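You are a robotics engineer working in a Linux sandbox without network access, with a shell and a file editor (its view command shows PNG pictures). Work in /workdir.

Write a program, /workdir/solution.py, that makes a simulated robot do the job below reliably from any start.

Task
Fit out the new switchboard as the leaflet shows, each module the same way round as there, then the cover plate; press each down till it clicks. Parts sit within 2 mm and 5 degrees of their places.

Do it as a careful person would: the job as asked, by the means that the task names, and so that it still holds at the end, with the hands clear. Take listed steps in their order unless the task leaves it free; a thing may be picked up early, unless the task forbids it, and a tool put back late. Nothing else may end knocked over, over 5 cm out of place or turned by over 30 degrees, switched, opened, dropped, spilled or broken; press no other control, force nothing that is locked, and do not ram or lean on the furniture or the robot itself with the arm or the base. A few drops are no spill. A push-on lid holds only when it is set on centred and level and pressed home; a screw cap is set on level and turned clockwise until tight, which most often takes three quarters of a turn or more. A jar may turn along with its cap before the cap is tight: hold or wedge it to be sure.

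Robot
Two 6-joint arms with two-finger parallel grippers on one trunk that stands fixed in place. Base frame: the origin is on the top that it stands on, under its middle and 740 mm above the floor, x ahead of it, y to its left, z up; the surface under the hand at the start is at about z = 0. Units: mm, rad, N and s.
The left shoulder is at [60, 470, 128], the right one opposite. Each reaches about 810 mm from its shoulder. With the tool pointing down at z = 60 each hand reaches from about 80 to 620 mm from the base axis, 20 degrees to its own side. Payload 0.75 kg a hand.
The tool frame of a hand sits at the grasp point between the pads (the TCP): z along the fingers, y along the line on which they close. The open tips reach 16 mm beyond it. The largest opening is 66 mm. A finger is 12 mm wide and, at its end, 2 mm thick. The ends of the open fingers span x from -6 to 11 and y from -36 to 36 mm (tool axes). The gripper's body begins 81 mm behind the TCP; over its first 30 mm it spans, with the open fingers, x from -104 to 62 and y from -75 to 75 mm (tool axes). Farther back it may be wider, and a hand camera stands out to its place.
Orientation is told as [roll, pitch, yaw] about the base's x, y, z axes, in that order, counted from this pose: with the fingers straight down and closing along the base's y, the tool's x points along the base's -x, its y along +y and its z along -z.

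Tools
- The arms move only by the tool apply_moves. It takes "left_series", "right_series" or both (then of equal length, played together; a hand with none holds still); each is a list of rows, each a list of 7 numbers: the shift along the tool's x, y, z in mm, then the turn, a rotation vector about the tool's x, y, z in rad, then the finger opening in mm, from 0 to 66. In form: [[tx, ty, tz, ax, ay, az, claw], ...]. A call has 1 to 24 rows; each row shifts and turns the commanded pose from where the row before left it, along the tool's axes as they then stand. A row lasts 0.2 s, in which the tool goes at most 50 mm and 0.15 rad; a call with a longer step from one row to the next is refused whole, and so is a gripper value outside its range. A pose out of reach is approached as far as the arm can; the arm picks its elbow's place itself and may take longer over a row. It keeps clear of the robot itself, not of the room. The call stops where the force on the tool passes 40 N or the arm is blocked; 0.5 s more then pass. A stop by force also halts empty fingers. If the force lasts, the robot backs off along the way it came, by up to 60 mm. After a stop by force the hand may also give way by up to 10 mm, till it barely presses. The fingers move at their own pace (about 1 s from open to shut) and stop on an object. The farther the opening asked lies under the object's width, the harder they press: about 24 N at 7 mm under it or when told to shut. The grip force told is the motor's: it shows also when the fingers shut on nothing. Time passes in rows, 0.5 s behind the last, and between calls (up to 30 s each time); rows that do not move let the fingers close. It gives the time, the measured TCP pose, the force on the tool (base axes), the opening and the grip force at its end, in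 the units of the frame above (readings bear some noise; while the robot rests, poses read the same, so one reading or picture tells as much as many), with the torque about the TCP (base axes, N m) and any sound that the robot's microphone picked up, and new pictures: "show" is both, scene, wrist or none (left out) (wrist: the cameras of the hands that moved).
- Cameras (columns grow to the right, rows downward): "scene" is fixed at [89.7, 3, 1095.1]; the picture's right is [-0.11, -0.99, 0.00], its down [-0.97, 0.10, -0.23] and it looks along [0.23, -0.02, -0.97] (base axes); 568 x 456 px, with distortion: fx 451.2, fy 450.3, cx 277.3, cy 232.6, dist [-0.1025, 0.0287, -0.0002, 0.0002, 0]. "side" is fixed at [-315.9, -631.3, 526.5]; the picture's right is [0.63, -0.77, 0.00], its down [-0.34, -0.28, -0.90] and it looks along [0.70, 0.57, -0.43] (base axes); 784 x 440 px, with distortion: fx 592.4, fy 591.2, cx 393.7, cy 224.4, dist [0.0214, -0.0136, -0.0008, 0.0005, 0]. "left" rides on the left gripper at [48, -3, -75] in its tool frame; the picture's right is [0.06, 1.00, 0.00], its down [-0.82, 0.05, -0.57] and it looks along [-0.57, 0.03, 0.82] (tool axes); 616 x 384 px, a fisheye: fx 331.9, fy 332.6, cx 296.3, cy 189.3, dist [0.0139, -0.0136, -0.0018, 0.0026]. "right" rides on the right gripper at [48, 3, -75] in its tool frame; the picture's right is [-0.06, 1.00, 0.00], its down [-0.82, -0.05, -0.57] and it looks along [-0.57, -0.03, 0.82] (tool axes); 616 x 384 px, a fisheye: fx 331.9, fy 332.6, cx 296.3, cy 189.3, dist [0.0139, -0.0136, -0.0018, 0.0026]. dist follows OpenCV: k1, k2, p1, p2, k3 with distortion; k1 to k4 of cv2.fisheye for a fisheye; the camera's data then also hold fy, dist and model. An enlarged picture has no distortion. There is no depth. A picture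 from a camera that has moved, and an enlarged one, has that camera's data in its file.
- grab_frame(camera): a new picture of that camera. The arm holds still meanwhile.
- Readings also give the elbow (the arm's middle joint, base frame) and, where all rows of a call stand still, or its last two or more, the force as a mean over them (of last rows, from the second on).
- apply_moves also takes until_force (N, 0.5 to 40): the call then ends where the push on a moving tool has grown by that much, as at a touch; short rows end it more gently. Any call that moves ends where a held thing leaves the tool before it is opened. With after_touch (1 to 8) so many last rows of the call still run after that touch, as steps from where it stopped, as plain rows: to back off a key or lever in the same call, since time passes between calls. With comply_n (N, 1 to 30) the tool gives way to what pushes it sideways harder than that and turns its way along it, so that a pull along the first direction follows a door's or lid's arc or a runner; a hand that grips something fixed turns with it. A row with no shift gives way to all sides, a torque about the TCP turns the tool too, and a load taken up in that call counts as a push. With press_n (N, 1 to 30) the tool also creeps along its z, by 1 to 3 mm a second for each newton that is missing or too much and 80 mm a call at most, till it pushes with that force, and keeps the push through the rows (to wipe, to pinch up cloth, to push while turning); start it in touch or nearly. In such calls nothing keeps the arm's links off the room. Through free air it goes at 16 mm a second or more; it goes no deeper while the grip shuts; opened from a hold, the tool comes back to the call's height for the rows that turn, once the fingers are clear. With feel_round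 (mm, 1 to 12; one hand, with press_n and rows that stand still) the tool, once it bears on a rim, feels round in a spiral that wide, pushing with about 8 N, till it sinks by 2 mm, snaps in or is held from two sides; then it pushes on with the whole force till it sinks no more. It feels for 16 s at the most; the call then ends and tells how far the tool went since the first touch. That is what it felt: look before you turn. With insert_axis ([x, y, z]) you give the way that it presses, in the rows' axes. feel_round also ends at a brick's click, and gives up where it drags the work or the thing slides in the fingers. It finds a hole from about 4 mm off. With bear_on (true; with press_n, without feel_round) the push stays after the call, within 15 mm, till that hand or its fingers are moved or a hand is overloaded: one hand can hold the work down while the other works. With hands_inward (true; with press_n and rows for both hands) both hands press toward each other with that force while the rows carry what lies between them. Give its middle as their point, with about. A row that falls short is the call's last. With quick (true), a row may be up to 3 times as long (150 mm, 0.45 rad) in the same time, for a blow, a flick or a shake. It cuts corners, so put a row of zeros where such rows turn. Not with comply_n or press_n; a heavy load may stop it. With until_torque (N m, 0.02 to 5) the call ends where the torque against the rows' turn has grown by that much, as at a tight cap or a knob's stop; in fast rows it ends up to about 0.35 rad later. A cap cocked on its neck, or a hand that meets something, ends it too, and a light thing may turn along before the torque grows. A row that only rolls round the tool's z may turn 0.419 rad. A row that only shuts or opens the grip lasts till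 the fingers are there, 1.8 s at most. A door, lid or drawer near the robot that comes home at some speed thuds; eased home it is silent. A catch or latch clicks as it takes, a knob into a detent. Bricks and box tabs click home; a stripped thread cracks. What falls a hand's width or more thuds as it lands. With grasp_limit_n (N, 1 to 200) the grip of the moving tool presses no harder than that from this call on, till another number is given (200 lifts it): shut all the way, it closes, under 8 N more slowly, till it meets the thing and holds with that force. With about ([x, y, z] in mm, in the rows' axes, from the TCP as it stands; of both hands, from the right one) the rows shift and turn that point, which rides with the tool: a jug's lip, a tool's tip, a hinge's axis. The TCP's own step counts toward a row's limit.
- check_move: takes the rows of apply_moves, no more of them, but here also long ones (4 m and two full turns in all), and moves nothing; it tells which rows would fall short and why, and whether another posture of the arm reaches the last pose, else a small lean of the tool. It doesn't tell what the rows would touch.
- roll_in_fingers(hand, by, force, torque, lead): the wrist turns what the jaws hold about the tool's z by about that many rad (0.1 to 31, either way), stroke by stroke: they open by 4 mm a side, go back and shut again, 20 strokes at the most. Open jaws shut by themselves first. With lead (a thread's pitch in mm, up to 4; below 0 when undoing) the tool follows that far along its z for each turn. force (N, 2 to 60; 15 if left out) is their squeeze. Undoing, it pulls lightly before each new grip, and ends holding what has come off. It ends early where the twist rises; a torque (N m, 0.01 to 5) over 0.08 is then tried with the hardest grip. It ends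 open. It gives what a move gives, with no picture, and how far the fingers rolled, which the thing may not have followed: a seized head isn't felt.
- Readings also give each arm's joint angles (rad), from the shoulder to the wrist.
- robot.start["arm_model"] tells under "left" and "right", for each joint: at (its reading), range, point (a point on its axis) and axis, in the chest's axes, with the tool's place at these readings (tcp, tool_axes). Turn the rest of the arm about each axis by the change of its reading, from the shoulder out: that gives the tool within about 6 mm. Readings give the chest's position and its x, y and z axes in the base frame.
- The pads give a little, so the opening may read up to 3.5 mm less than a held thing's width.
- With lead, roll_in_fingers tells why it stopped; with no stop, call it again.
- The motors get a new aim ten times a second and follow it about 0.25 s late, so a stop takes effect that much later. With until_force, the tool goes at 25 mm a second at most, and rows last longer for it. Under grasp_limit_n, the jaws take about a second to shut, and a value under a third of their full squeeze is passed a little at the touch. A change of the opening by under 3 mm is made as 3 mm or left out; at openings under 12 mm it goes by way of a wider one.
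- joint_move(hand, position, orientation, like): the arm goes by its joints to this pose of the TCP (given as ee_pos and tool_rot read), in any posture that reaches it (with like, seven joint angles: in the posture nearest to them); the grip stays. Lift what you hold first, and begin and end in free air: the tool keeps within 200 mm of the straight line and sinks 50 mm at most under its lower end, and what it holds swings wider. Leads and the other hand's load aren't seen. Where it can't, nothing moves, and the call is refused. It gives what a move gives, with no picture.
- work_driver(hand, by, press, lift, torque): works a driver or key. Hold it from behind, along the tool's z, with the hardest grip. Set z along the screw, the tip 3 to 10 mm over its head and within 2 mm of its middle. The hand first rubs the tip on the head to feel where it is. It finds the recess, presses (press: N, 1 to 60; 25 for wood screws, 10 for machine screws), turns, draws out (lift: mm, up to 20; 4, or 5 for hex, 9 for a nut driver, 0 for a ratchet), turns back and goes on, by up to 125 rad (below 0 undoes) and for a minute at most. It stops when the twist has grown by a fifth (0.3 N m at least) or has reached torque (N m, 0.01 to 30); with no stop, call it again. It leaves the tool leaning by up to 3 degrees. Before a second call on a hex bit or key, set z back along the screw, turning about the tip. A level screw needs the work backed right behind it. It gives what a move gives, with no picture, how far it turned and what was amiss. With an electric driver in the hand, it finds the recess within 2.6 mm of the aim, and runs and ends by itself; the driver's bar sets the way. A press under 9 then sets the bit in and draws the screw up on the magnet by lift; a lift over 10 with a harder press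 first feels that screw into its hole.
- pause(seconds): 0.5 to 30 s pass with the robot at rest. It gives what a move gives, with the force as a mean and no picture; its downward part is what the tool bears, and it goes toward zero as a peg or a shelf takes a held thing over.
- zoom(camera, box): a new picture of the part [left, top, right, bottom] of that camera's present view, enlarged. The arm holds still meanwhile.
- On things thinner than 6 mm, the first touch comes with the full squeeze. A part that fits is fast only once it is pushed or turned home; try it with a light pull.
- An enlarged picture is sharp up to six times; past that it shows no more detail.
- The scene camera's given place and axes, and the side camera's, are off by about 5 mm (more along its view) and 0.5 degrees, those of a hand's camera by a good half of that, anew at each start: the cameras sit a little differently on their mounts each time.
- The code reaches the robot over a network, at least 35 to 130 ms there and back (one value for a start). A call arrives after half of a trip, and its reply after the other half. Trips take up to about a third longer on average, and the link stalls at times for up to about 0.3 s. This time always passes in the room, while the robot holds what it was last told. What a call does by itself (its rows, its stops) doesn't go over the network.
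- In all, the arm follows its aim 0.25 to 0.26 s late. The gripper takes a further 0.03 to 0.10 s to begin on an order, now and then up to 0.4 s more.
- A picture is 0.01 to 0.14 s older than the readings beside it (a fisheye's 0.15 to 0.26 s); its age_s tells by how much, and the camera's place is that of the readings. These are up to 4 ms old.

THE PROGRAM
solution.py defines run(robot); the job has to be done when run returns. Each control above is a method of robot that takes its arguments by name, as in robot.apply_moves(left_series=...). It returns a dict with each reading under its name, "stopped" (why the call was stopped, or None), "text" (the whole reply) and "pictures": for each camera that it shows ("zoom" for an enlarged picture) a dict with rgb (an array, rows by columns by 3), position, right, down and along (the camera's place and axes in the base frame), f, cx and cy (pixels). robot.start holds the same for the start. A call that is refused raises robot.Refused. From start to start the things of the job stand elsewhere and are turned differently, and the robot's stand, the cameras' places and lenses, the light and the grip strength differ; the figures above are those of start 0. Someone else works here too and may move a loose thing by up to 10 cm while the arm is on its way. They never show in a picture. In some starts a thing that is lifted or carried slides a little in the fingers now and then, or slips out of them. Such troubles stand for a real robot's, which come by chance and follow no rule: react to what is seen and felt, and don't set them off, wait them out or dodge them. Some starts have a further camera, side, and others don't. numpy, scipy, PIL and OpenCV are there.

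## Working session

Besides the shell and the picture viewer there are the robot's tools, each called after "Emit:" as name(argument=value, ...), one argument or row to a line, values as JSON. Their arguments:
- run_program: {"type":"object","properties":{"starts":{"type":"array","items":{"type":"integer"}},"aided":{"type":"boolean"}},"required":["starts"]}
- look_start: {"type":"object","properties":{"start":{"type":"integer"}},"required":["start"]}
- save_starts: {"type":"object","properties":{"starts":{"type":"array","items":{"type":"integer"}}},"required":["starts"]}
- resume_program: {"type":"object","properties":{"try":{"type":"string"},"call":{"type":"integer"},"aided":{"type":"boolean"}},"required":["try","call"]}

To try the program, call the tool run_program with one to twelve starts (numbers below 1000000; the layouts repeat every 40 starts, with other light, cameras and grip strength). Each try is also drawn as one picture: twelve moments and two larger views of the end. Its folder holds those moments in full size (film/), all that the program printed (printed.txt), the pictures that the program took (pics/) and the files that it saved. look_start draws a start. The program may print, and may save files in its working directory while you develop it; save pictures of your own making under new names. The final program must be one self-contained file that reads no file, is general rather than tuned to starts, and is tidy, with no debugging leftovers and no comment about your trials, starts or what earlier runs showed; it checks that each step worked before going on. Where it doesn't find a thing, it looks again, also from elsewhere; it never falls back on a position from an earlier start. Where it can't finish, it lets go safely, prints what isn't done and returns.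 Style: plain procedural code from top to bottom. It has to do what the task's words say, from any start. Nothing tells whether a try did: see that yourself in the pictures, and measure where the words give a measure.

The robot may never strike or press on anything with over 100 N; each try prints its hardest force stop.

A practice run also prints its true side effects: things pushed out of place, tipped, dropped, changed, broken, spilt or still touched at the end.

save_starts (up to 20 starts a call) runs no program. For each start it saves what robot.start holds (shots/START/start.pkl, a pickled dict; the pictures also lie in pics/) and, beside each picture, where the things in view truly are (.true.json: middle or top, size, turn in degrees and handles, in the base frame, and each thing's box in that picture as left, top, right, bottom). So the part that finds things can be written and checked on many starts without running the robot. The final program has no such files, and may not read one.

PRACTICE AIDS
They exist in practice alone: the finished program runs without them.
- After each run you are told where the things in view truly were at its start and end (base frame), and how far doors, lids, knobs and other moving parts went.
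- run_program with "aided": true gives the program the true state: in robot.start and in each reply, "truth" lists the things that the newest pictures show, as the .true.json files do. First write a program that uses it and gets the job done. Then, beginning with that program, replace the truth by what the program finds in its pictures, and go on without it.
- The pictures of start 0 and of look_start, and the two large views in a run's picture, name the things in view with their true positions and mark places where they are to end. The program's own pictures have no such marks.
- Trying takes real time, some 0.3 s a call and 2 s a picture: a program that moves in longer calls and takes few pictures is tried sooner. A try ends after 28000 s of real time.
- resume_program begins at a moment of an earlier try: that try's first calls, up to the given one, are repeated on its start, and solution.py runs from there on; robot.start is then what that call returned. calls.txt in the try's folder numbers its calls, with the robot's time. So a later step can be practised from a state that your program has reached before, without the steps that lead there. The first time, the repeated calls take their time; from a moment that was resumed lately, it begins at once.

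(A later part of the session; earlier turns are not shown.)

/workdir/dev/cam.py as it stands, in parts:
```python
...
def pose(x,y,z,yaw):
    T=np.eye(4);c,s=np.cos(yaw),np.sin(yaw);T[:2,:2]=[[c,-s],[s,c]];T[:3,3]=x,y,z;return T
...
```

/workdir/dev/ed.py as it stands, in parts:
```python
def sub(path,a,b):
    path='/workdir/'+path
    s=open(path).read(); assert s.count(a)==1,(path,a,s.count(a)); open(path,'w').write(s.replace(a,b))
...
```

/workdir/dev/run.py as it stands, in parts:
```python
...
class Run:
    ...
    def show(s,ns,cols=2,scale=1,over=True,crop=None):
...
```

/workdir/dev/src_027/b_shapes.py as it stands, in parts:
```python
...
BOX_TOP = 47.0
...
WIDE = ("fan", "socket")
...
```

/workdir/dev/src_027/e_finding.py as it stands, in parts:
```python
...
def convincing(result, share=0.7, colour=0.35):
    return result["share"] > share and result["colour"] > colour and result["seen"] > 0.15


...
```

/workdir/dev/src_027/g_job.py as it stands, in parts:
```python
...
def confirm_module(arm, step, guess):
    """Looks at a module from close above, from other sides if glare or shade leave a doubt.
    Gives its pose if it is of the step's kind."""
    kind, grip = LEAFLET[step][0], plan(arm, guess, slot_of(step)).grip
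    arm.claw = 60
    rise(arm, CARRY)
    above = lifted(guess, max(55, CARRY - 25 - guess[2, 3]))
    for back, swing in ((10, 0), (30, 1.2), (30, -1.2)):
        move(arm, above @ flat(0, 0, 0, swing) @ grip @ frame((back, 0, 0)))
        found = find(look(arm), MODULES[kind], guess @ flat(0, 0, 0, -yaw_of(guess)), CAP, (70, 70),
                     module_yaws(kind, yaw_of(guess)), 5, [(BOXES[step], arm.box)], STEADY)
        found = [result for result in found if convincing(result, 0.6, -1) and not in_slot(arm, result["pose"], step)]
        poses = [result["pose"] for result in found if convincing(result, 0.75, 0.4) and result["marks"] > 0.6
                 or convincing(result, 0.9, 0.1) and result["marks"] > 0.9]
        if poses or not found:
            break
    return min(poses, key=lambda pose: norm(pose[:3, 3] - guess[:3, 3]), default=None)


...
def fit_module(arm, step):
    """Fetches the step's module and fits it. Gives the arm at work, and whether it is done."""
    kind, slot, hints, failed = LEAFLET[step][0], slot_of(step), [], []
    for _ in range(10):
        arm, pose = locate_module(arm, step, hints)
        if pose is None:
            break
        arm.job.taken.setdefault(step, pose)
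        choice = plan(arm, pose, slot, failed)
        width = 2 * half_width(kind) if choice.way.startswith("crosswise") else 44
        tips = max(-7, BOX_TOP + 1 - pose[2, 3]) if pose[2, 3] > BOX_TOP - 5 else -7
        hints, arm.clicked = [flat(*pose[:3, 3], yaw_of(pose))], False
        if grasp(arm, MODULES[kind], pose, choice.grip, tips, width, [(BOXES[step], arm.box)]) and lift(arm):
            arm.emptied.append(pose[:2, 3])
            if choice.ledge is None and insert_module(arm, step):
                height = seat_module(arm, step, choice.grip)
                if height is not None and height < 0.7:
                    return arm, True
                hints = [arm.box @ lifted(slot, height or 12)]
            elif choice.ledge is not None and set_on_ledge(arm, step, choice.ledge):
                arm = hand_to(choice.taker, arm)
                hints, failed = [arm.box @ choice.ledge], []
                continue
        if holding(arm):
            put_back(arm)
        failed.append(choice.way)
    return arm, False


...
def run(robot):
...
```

View /workdir/runs/027_start77/film.png

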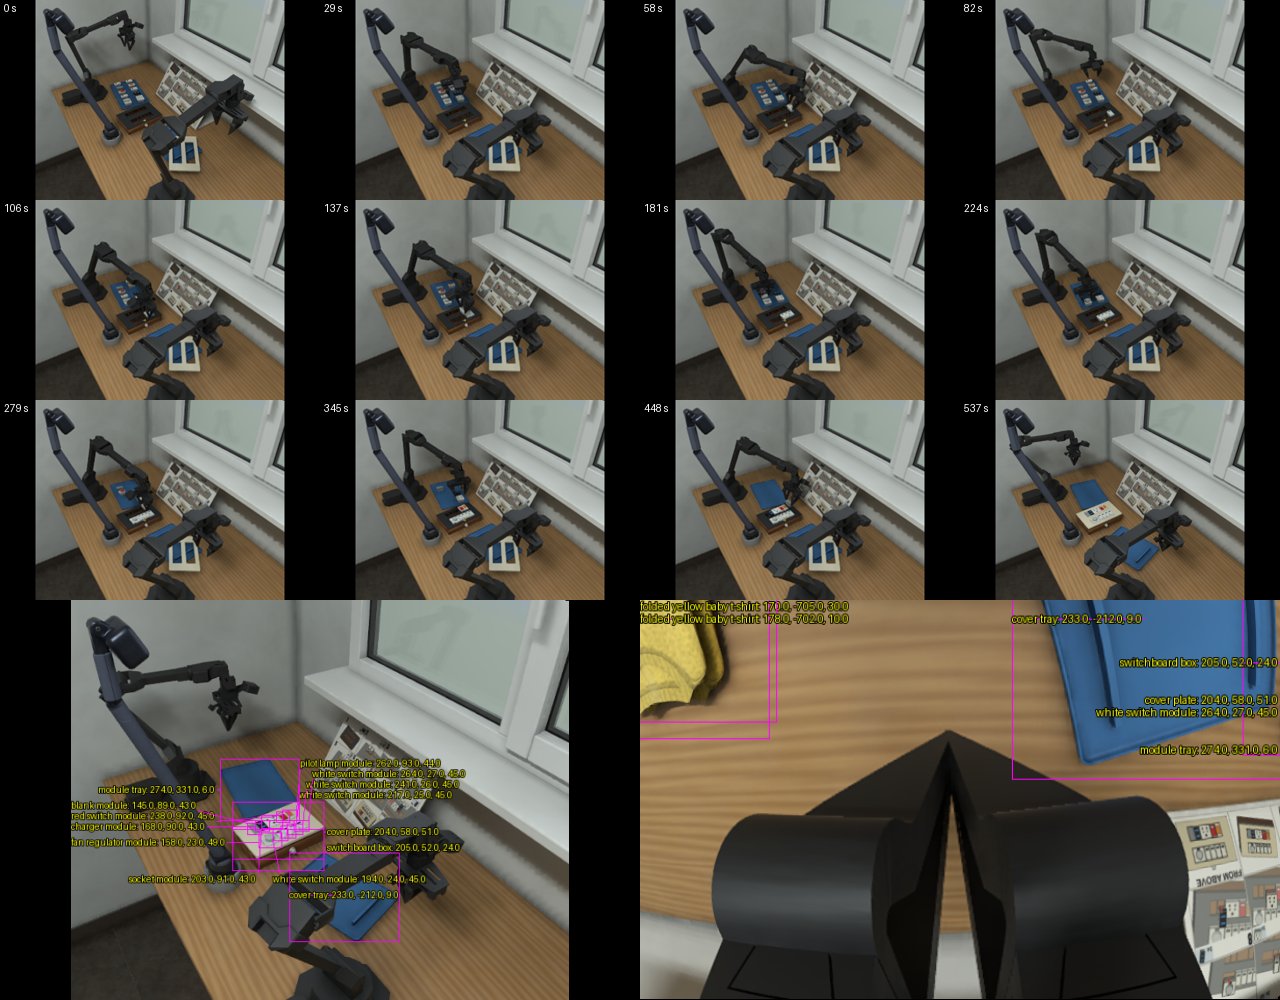

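```bash
cd /workdir && python3 -W ignore -c "
exec(open('/workdir/dev/run.py').read()); R=Run('027_start77'); R.show([419,428,431,435],2,1,False)"; sed -n '426,438p' runs/027_start77/replies.txt | grep apply | cut -c1-200
```

```text
#426 t=492.3 w=0.0+1.9 apply_moves right rows=4 claw=37 p=[261.5, -287.9, 30.7] rot=[-0.009, 0.105, 0.939] F=[1.2, 0.6, 3.8] gap=37.1 grip=0.0 q=[0.756, 0.021, 0.0, 2.267, -0.033, 0.955, -0.166]
#429 t=494.4 w=0.0+1.1 apply_moves right rows=1 claw=37 p=[261.9, -288.0, 28.0] rot=[-0.007, 0.107, 0.939] F=[-0.4, 0.1, 2.8] gap=37.1 grip=0.1 q=[0.752, 0.03, 0.0, 2.269, -0.033, 0.948, -0.166]
#432 t=496.9 w=0.0+1.9 apply_moves right rows=1 claw=0 p=[264.4, -288.3, 26.8] rot=[-0.014, 0.098, 0.915] F=[3.8, 3.4, 3.4] gap=20.1 grip=29.2 q=[0.749, 0.03, 0.0, 2.271, -0.037, 0.934, -0.143]
#433 t=498.6 w=0.0+2.9 apply_moves right rows=5 claw=0 p=[262.4, -288.6, 137.9] rot=[-0.007, 0.105, 0.948] F=[1.6, 1.3, -6.0] gap=20.1 grip=28.8 q=[0.75, -0.168, 0.0, 2.07, -0.028, 1.342, -0.19]
#436 t=501.1 w=0.1+2.1 apply_moves right rows=3 claw=0 p=[272.0, -204.4, 142.1] rot=[-0.009, 0.103, 0.946] F=[-5.2, -4.5, -4.6] gap=20.1 grip=29.1 q=[0.904, 0.044, 0.0, 1.813, -0.012, 1.388, -0.04]
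#437 t=503.3 w=0.0+3.5 apply_moves right rows=7 claw=0 p=[278.0, -205.5, 139.5] rot=[0.014, 0.107, 0.002] F=[6.4, 6.3, 0.1] gap=20.1 grip=29.1 q=[0.831, 0.028, 0.0, 1.841, 0.091, 1.337, 0.805]
#438 t=505.3 w=0.0+3.7 apply_moves right rows=7 claw=0 p=[201.5, 63.8, 127.9] rot=[0.007, 0.114, 0.009] F=[-4.4, -14.3, -4.3] gap=20.1 grip=29.3 q=[1.272, 0.819, 0.0, 0.63, 0.112, 1.721, 1.279]
```

View /workdir/v/a.png

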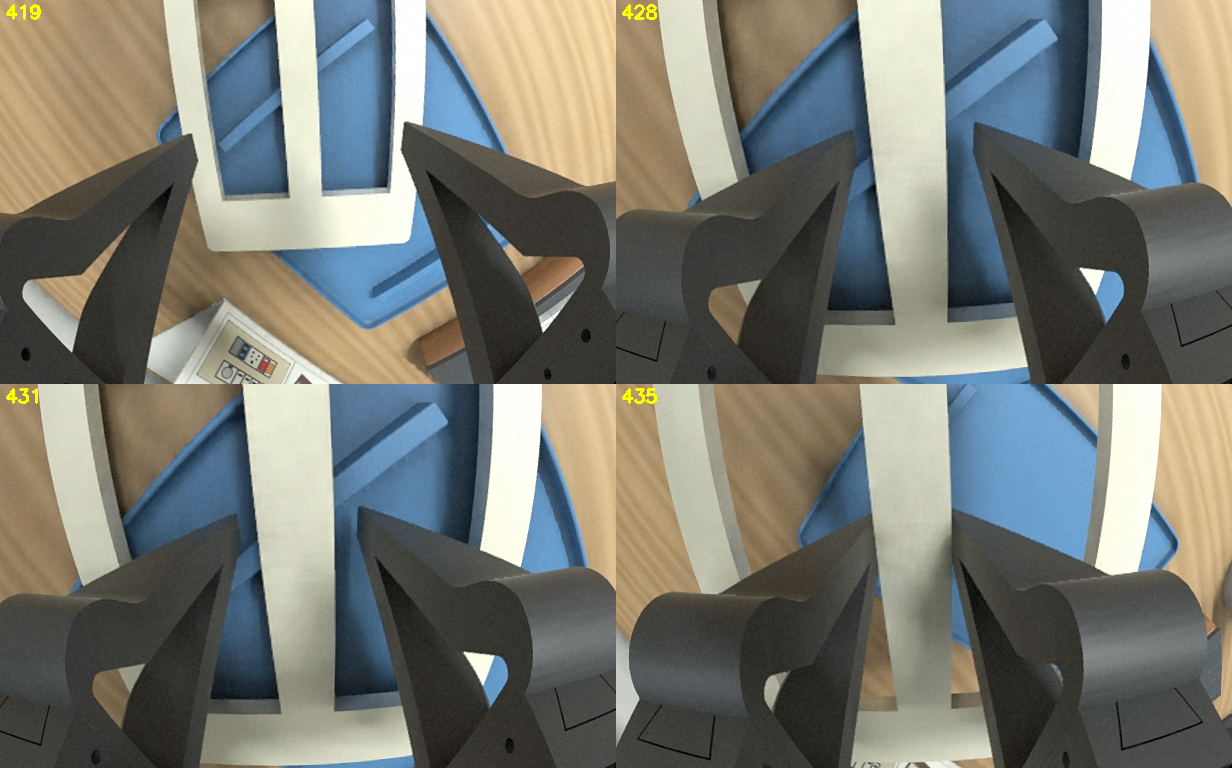

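```bash
cd /workdir && for s in 66 72 79 98; do echo "== $s"; grep -B3 -A1 "grasp .* False\|confirm_module .* None" runs/027_start$s/trace.txt | grep -v plan | cut -c1-175; done; sed -n 384p runs/027_start79/replies.txt | cut -c1-420
```

```text
== 66
#31 confirm_module left [336.8 236.2  21.7  -0.2   0.4 -89.7] F=0.3
#34    fit white 0.10/m0.03/15 [338.  236.5  20.4  -0.2   0.2 -90.4]
#35 grasp left white False gap 60.0 lean 0 held None
--
#76    find in 76 white 0.76/m0.32/c0.71/120 [337.4 187.1  22.   -0.2   0.7  90.3] | 0.28/m0.24/c1.00/52 [340.6 173.2  22.3   0.2  -0.8 161.2]
#79    find in 79 white 0.37/m0.38/c0.93/63 [ 322.2  189.5   20.6    0.4    0.3 -179.8] | 0.76/m0.19/c0.50/132 [338.  187.   21.4  -0.6   0.5  90.2]
#82    find in 82 white 0.34/m0.00/c1.00/57 [349.5 190.9  19.1   0.1   0.  170.8] | 0.42/m0.43/c0.77/72 [349.1 186.9  21.3  -0.7   0.7  90.6]
#82 confirm_module left None F=-1.6
--
#119    find in 119 white 0.30/m0.41/c1.00/55 [341.1 171.8  21.4   1.3   0.3 161.5] | 0.24/m0.03/c1.00/44 [335.7 170.3  19.4  -1.    0.3 160.4]
#122    find in 122 white 0.35/m0.41/c1.00/63 [ 320.6  189.2   21.9   -0.3    3.  -179.3] | 0.77/m0.22/c0.53/135 [338.3 187.2  21.4  -0.7   0.3  90.6]
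#125    find in 125 white 0.28/m0.34/c0.70/47 [334.  176.7  19.   -0.8   0.7  90.7] | 0.78/m0.00/c0.00/127 [336.4 290.8  22.   -0.4   1.  -89.9]
#125 confirm_module left None F=-0.9
--
#165    find in 165 white 0.32/m0.63/c1.00/40 [332.8 175.4  20.    0.3   0.  -90.8] | 0.31/m0.43/c1.00/38 [339.8 180.6  23.    0.1  -0.1  89.7]
#169    find in 169 white 0.31/m0.29/c1.00/48 [ 342.   176.9   22.5    0.8   -1.8 -180. ] | 0.22/m0.21/c0.91/31 [343.6 170.1  20.4   0.6  -0.4 161.6]
#169 confirm_module left None F=0.2
== 72
#229 confirm_module left [430.8 348.1  20.2   0.2   0.6 -94. ] F=-0.9
#232    fit pilot 0.12/m0.00/18 [431.2 347.8  21.2   1.1   0.6 -91.6]
#233 grasp left pilot False gap 60.4 lean -22 held None
== 79
#368    find in 368 blank 0.71/m1.00/c1.00/82 [213.2 383.   20.1  -0.4  -0.  -90.9] | 0.47/m1.00/c1.00/54 [205.7 383.3  21.4  -0.   -0.1 -90.9]
#371    find in 371 blank 0.74/m1.00/c1.00/82 [213.1 382.7  23.1  -0.2  -0.5 -91.1] | 0.53/m1.00/c1.00/58 [220.2 382.7  24.3  -0.2  -1.1 -91.5]
#374    find in 374 blank 0.69/m1.00/c1.00/77 [213.7 383.7  22.4  -0.   -1.7 -91.5] | 0.55/m1.00/c1.00/61 [208.  383.8  22.6   0.   -1.8 -91.5]
#374 confirm_module left None F=1.9
#380    find in 377 blank 0.93/m1.00/c1.00/137 [215.2 385.2  20.8   0.9   0.5 -91.7] | 0.64/m1.00/c0.75/85 [495.7 196.3  22.4  -0.5   0.4 -93.3]
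--
#383 confirm_module left [213.  382.1  17.   -0.2   1.  -90.4] F=3.2
#386    fit blank 0.63/m1.00/93 [211.5 382.6  22.8  -0.3   0.7 -90.5]
#387 grasp left blank False gap 59.7 lean -15 held None
== 98
#160    find in 160 white 0.49/m0.52/c0.99/89 [ 232.5  214.7   18.4   -1.2    0.2 -176.3] | 0.68/m0.30/c0.77/118 [220.1 229.4  21.3  -0.1   0.4  93.4]
#163    find in 163 white 0.34/m0.53/c0.97/52 [224.4 224.4  20.3  -0.6   0.2 113.7] | 0.26/m0.63/c1.00/39 [217.1 217.8  21.4   0.    0.  -87.7]
#163 confirm_module left None F=-0.1
#171    find in 168 white 0.45/m0.53/c1.00/83 [224.8 386.   21.   -0.1  -0.7  84.5] | 0.36/m0.43/c1.00/66 [217.5 219.1  21.1   0.6   0.7 125.3]
#384 t=432.8 w=0.1+3.0 apply_moves left rows=24 claw=60 p=[163.4, 373.5, 92.7] rot=[0.241, 0.257, 0.072] F=[1.8, 0.0, 4.3] gap=59.7 grip=0.0 q=[0.733, -0.361, 0.0, 2.454, 0.014, 1.4, 0.768] | left hand out of reach, approached as far as the arm can: row 15 (row 15: the arm would meet the robot's body; short by 4.0 mm and 0.122 rad)
```

```bash
cd /workdir && python3 -W ignore -c "
exec(open('/workdir/dev/run.py').read()); R=Run('027_start79'); R.show([368,371,383,386],2,2,True,crop=(150,0,450,200))"; grep -A14 "#387 grasp" runs/027_start79/trace.txt | cut -c1-170;  for d in runs/02[01257]_start*; do sed -n '/STEP 8/,/STEP 9/p' $d/trace.txt | grep "fit blank" | head -3 | awk '{print substr($4,1,4)}' | tr '\n' ' '; echo -n "| "; done
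```

```text
#387 grasp left blank False gap 59.7 lean -15 held None
#387 plan direct 0.7 None
#391    find in 391 blank 0.90/m1.00/c1.00/114 [212.9 384.9  19.6  -0.7   0.2 -90.6] | 0.69/m1.00/c1.00/87 [218.9 385.   19.3  -0.    0.3 -90.8]
#391 confirm_module left [212.9 384.9  19.6  -0.7   0.2 -90.6] F=-0.8
#391 plan direct 0.8 None
#394    fit blank 0.98/m1.00/126 [213.8 384.2  22.1  -0.5   0.4 -90.7]
#397    fit blank 0.94/m1.00/120 [214.  384.3  22.5  -0.3   0.6 -90.8]
#398 grasp left blank True gap 42.9 lean -15 held [  0.7  -0.1  -4.4   0.7 -14.8 179.6]
#401 hold_over 50.0 -> [ 9.1  2.4 44.1  0.1  0.1  0.2] F=-2.1
#403    fit blank 0.81/m1.00/78 [258.2 -19.   91.4  -0.1  -0.    2.5]
#403    fit blank 0.37/m1.00/34 [258.5 -18.9  94.1   0.2  -0.5   2.7]
#403    fit blank 0.81/m1.00/78 [258.2 -19.   91.4  -0.1  -0.    2.5]
#403    fit blank 0.24/m1.00/24 [258.6 -19.   90.2   0.2   0.6   2.8]
#403    fit blank 0.21/m1.00/21 [258.5 -19.   87.6   0.2   0.4   2.8]
#403    fit blank 0.31/m1.00/33 [258.4 -19.   82.3   0.1  -0.9   2.5]
0.87 0.97 0.97 | 0.98 1.00 0.96 | 0.00 0.99 0.97 | 0.99 0.98 0.89 | 0.95 0.97 0.95 | 0.85 0.84 0.75 | 0.98 0.94 0.98 | 0.88 0.95 0.91 | 0.98 0.96 0.93 | 0.95 0.99 0.95 | 0.89 0.84 0.84 | 0.83 0.78 0.74 | 0.83 0.78 0.81 | 0.79 0.79 0.84 | 0.95 0.96 0.98 | 0.86 0.92 0.96 | 0.98 0.96 0.96 | 0.89 0.97 0.95 | 0.91 0.99 1.00 | 0.83 0.95 0.94 | 0.79 0.92 0.96 | 0.83 0.83 0.92 | 0.99 0.98 0.94 | 0.88 0.88 0.76 | 0.83 0.91 0.31 | 0.93 0.81 0.96 | 0.99 0.94 0.93 | 0.94 0.97 0.94 | 0.78 0.83 0.83 | 0.92 0.89 0.80 | 0.91 0.94 0.95 | 0.82 0.74 0.79 | 0.93 0.91 0.92 | 0.81 0.98 1.00 | 0.94 0.98 0.97 | | 0.85 0.95 0.89 | 0.96 0.87 0.97 | 0.90 0.97 0.98 | 0.92 0.96 0.40 | 0.95 0.92 0.94 | 1.00 0.93 0.75 | 0.93 0.88 0.88 | 0.91 0.97 0.97 | 0.00 0.81 0.93 | 0.87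 0.96 0.83 | 0.76 0.86 0.74 | 0.83 0.87 0.76 | 0.99 0.98 1.00 | 0.85 0.85 0.66 | 0.75 0.89 0.43 | 0.93 0.94 0.93 | 0.86 0.87 0.34 | 0.77 0.76 0.77 | 0.96 0.95 0.95 | 0.91 0.97 0.97 | 1.00 0.94 0.96 | 0.63 0.98 0.94 | 0.99 0.93 0.75 | 0.85 0.88 0.88 | 
```

View /workdir/v/a.png

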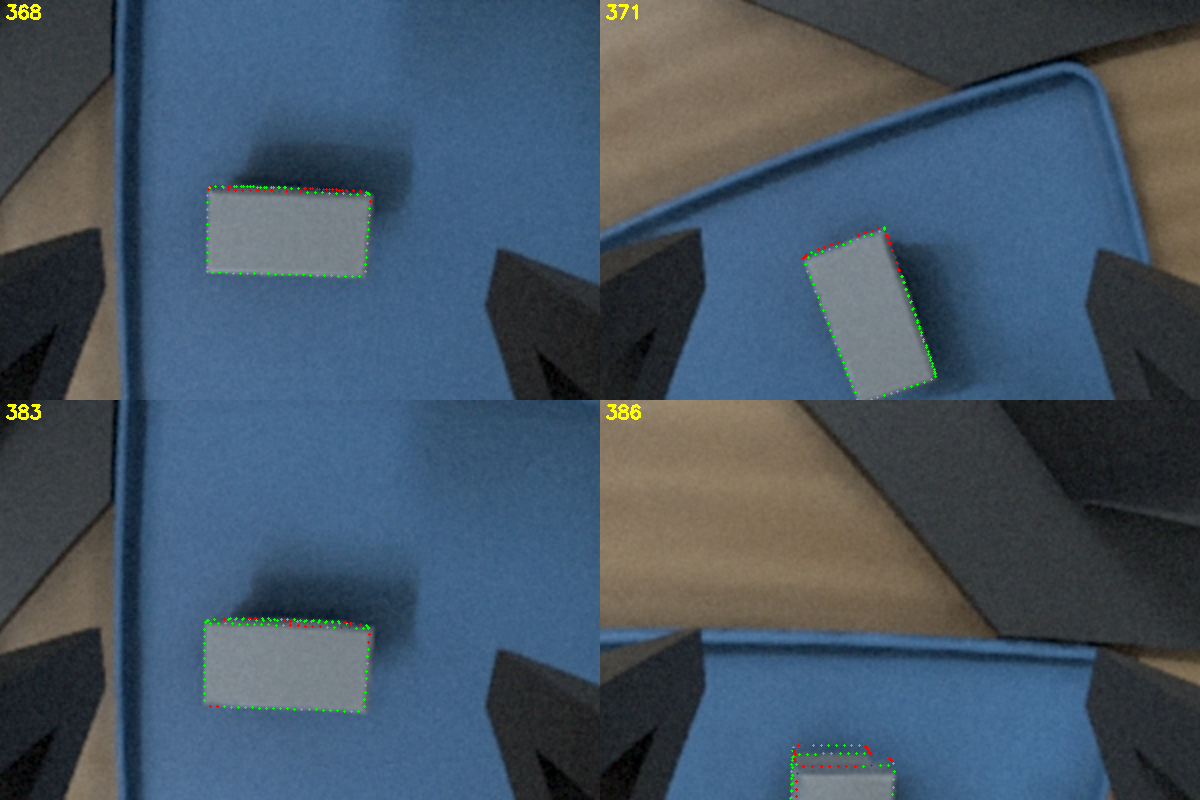

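```bash
cd /workdir && python3 - <<'E'
exec(open('dev/ed.py').read())
sub('src/g_job.py','''    for back, swing in ((10, 0), (30, 1.2), (30, -1.2)):''','''    for back, swing, share in ((10, 0, 0.75), (30, 1.2, 0.7), (30, -1.2, 0.65))::'''.replace('::',':'))
sub('src/g_job.py','''convincing(result, 0.75, 0.4) and result["marks"] > 0.6''','''convincing(result, share, 0.4) and result["marks"] > 0.6''')
E
for r in 020 021 022 025 027; do python3 dev/slides.py $r; done | sed 's/np.float64//g' | grep -o "('[a-z]*', ([0-9.]*)" | tr -d "'()," | sort -k1,1 -k2,2n | awk '{a[$1]=a[$1]" "$2} END{for(k in a) print k, a[k]}'; grep -l "left the tool" runs/02*/replies.txt; grep -B4 -A2 "left the tool" runs/021_start27/replies.txt | cut -c1-330
```

```text
fan  3.0 4.2 5.0 5.1 5.1 9.1
red  1.8 3.7
soc  1.5 1.9 5.9 6.3 10.1
pil  1.5 2.8 3.6 3.9
bla  1.9 2.0 2.6 3.3 3.8
cha  1.9 3.9
cov  0.0 3.4 5.2 5.3 5.6 5.6 6.5 7.6
whi  1.4 1.5 1.8 1.9 1.9 1.9 2.0 2.2 2.3 2.3 2.4 2.5 2.5 2.5 2.6 2.6 2.8 3.2 3.3 3.5 3.6 3.9 4.3 4.8
runs/021_start27/replies.txt
#189 t=197.9 w=0.0+0.9 apply_moves left rows=1 claw=60 p=[354.0, 149.9, 32.7] rot=[-0.047, -0.138, -1.611] F=[-2.4, 1.3, 1.6] gap=60.1 grip=0.1 q=[0.766, 0.375, 0.0, 1.737, 0.162, 0.977, -0.935]
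#190 t=199.0 w=0.0+1.9 pause 
#191 t=None w=0.0+1.7 grab_frame left
#192 t=200.7 w=0.0+2.1 apply_moves left rows=1 claw=0 p=[354.2, 150.1, 32.4] rot=[-0.047, -0.14, -1.608] F=[2.0, -0.4, 6.2] gap=43.1 grip=21.1 q=[0.766, 0.377, 0.0, 1.738, 0.162, 0.976, -0.934]
#193 t=202.8 w=0.0+2.3 apply_moves left rows=4 claw=0 p=[352.8, 150.7, 124.1] rot=[-0.059, -0.133, -1.616] F=[-0.6, 0.2, 0.1] gap=0.0 grip=16.7 q=[0.764, 0.262, 0.0, 1.581, 0.145, 1.26, -0.899] | stopped in row 4 (left hand): the held thing left the tool; the commanded pose is now the measured one
#194 t=204.1 w=0.0+1.1 apply_moves left rows=1 claw=60 p=[355.2, 159.6, 118.0] rot=[-0.04, -0.141, -1.613] F=[7.5, -6.7, -0.8] gap=60.1 grip=0.2 q=[0.749, 0.241, 0.0, 1.634, 0.141, 1.211, -0.915]
#195 t=205.1 w=0.0+0.8 pause 
```

```bash
cd /workdir && python3 - <<'E'
exec(open('dev/ed.py').read())
sub('src/g_job.py','''        tips = max(-7, BOX_TOP + 1 - pose[2, 3]) if pose[2, 3] > BOX_TOP - 5 else -7
''','''        ground = BOX_TOP if pose[2, 3] > BOX_TOP - 5 else 0
        tips = max(-10 if kind in WIDE else -7, ground + 1 - pose[2, 3])
''')
E
./build.sh dev/hooks.py dev/trace.py
```

```text
(no output)
```

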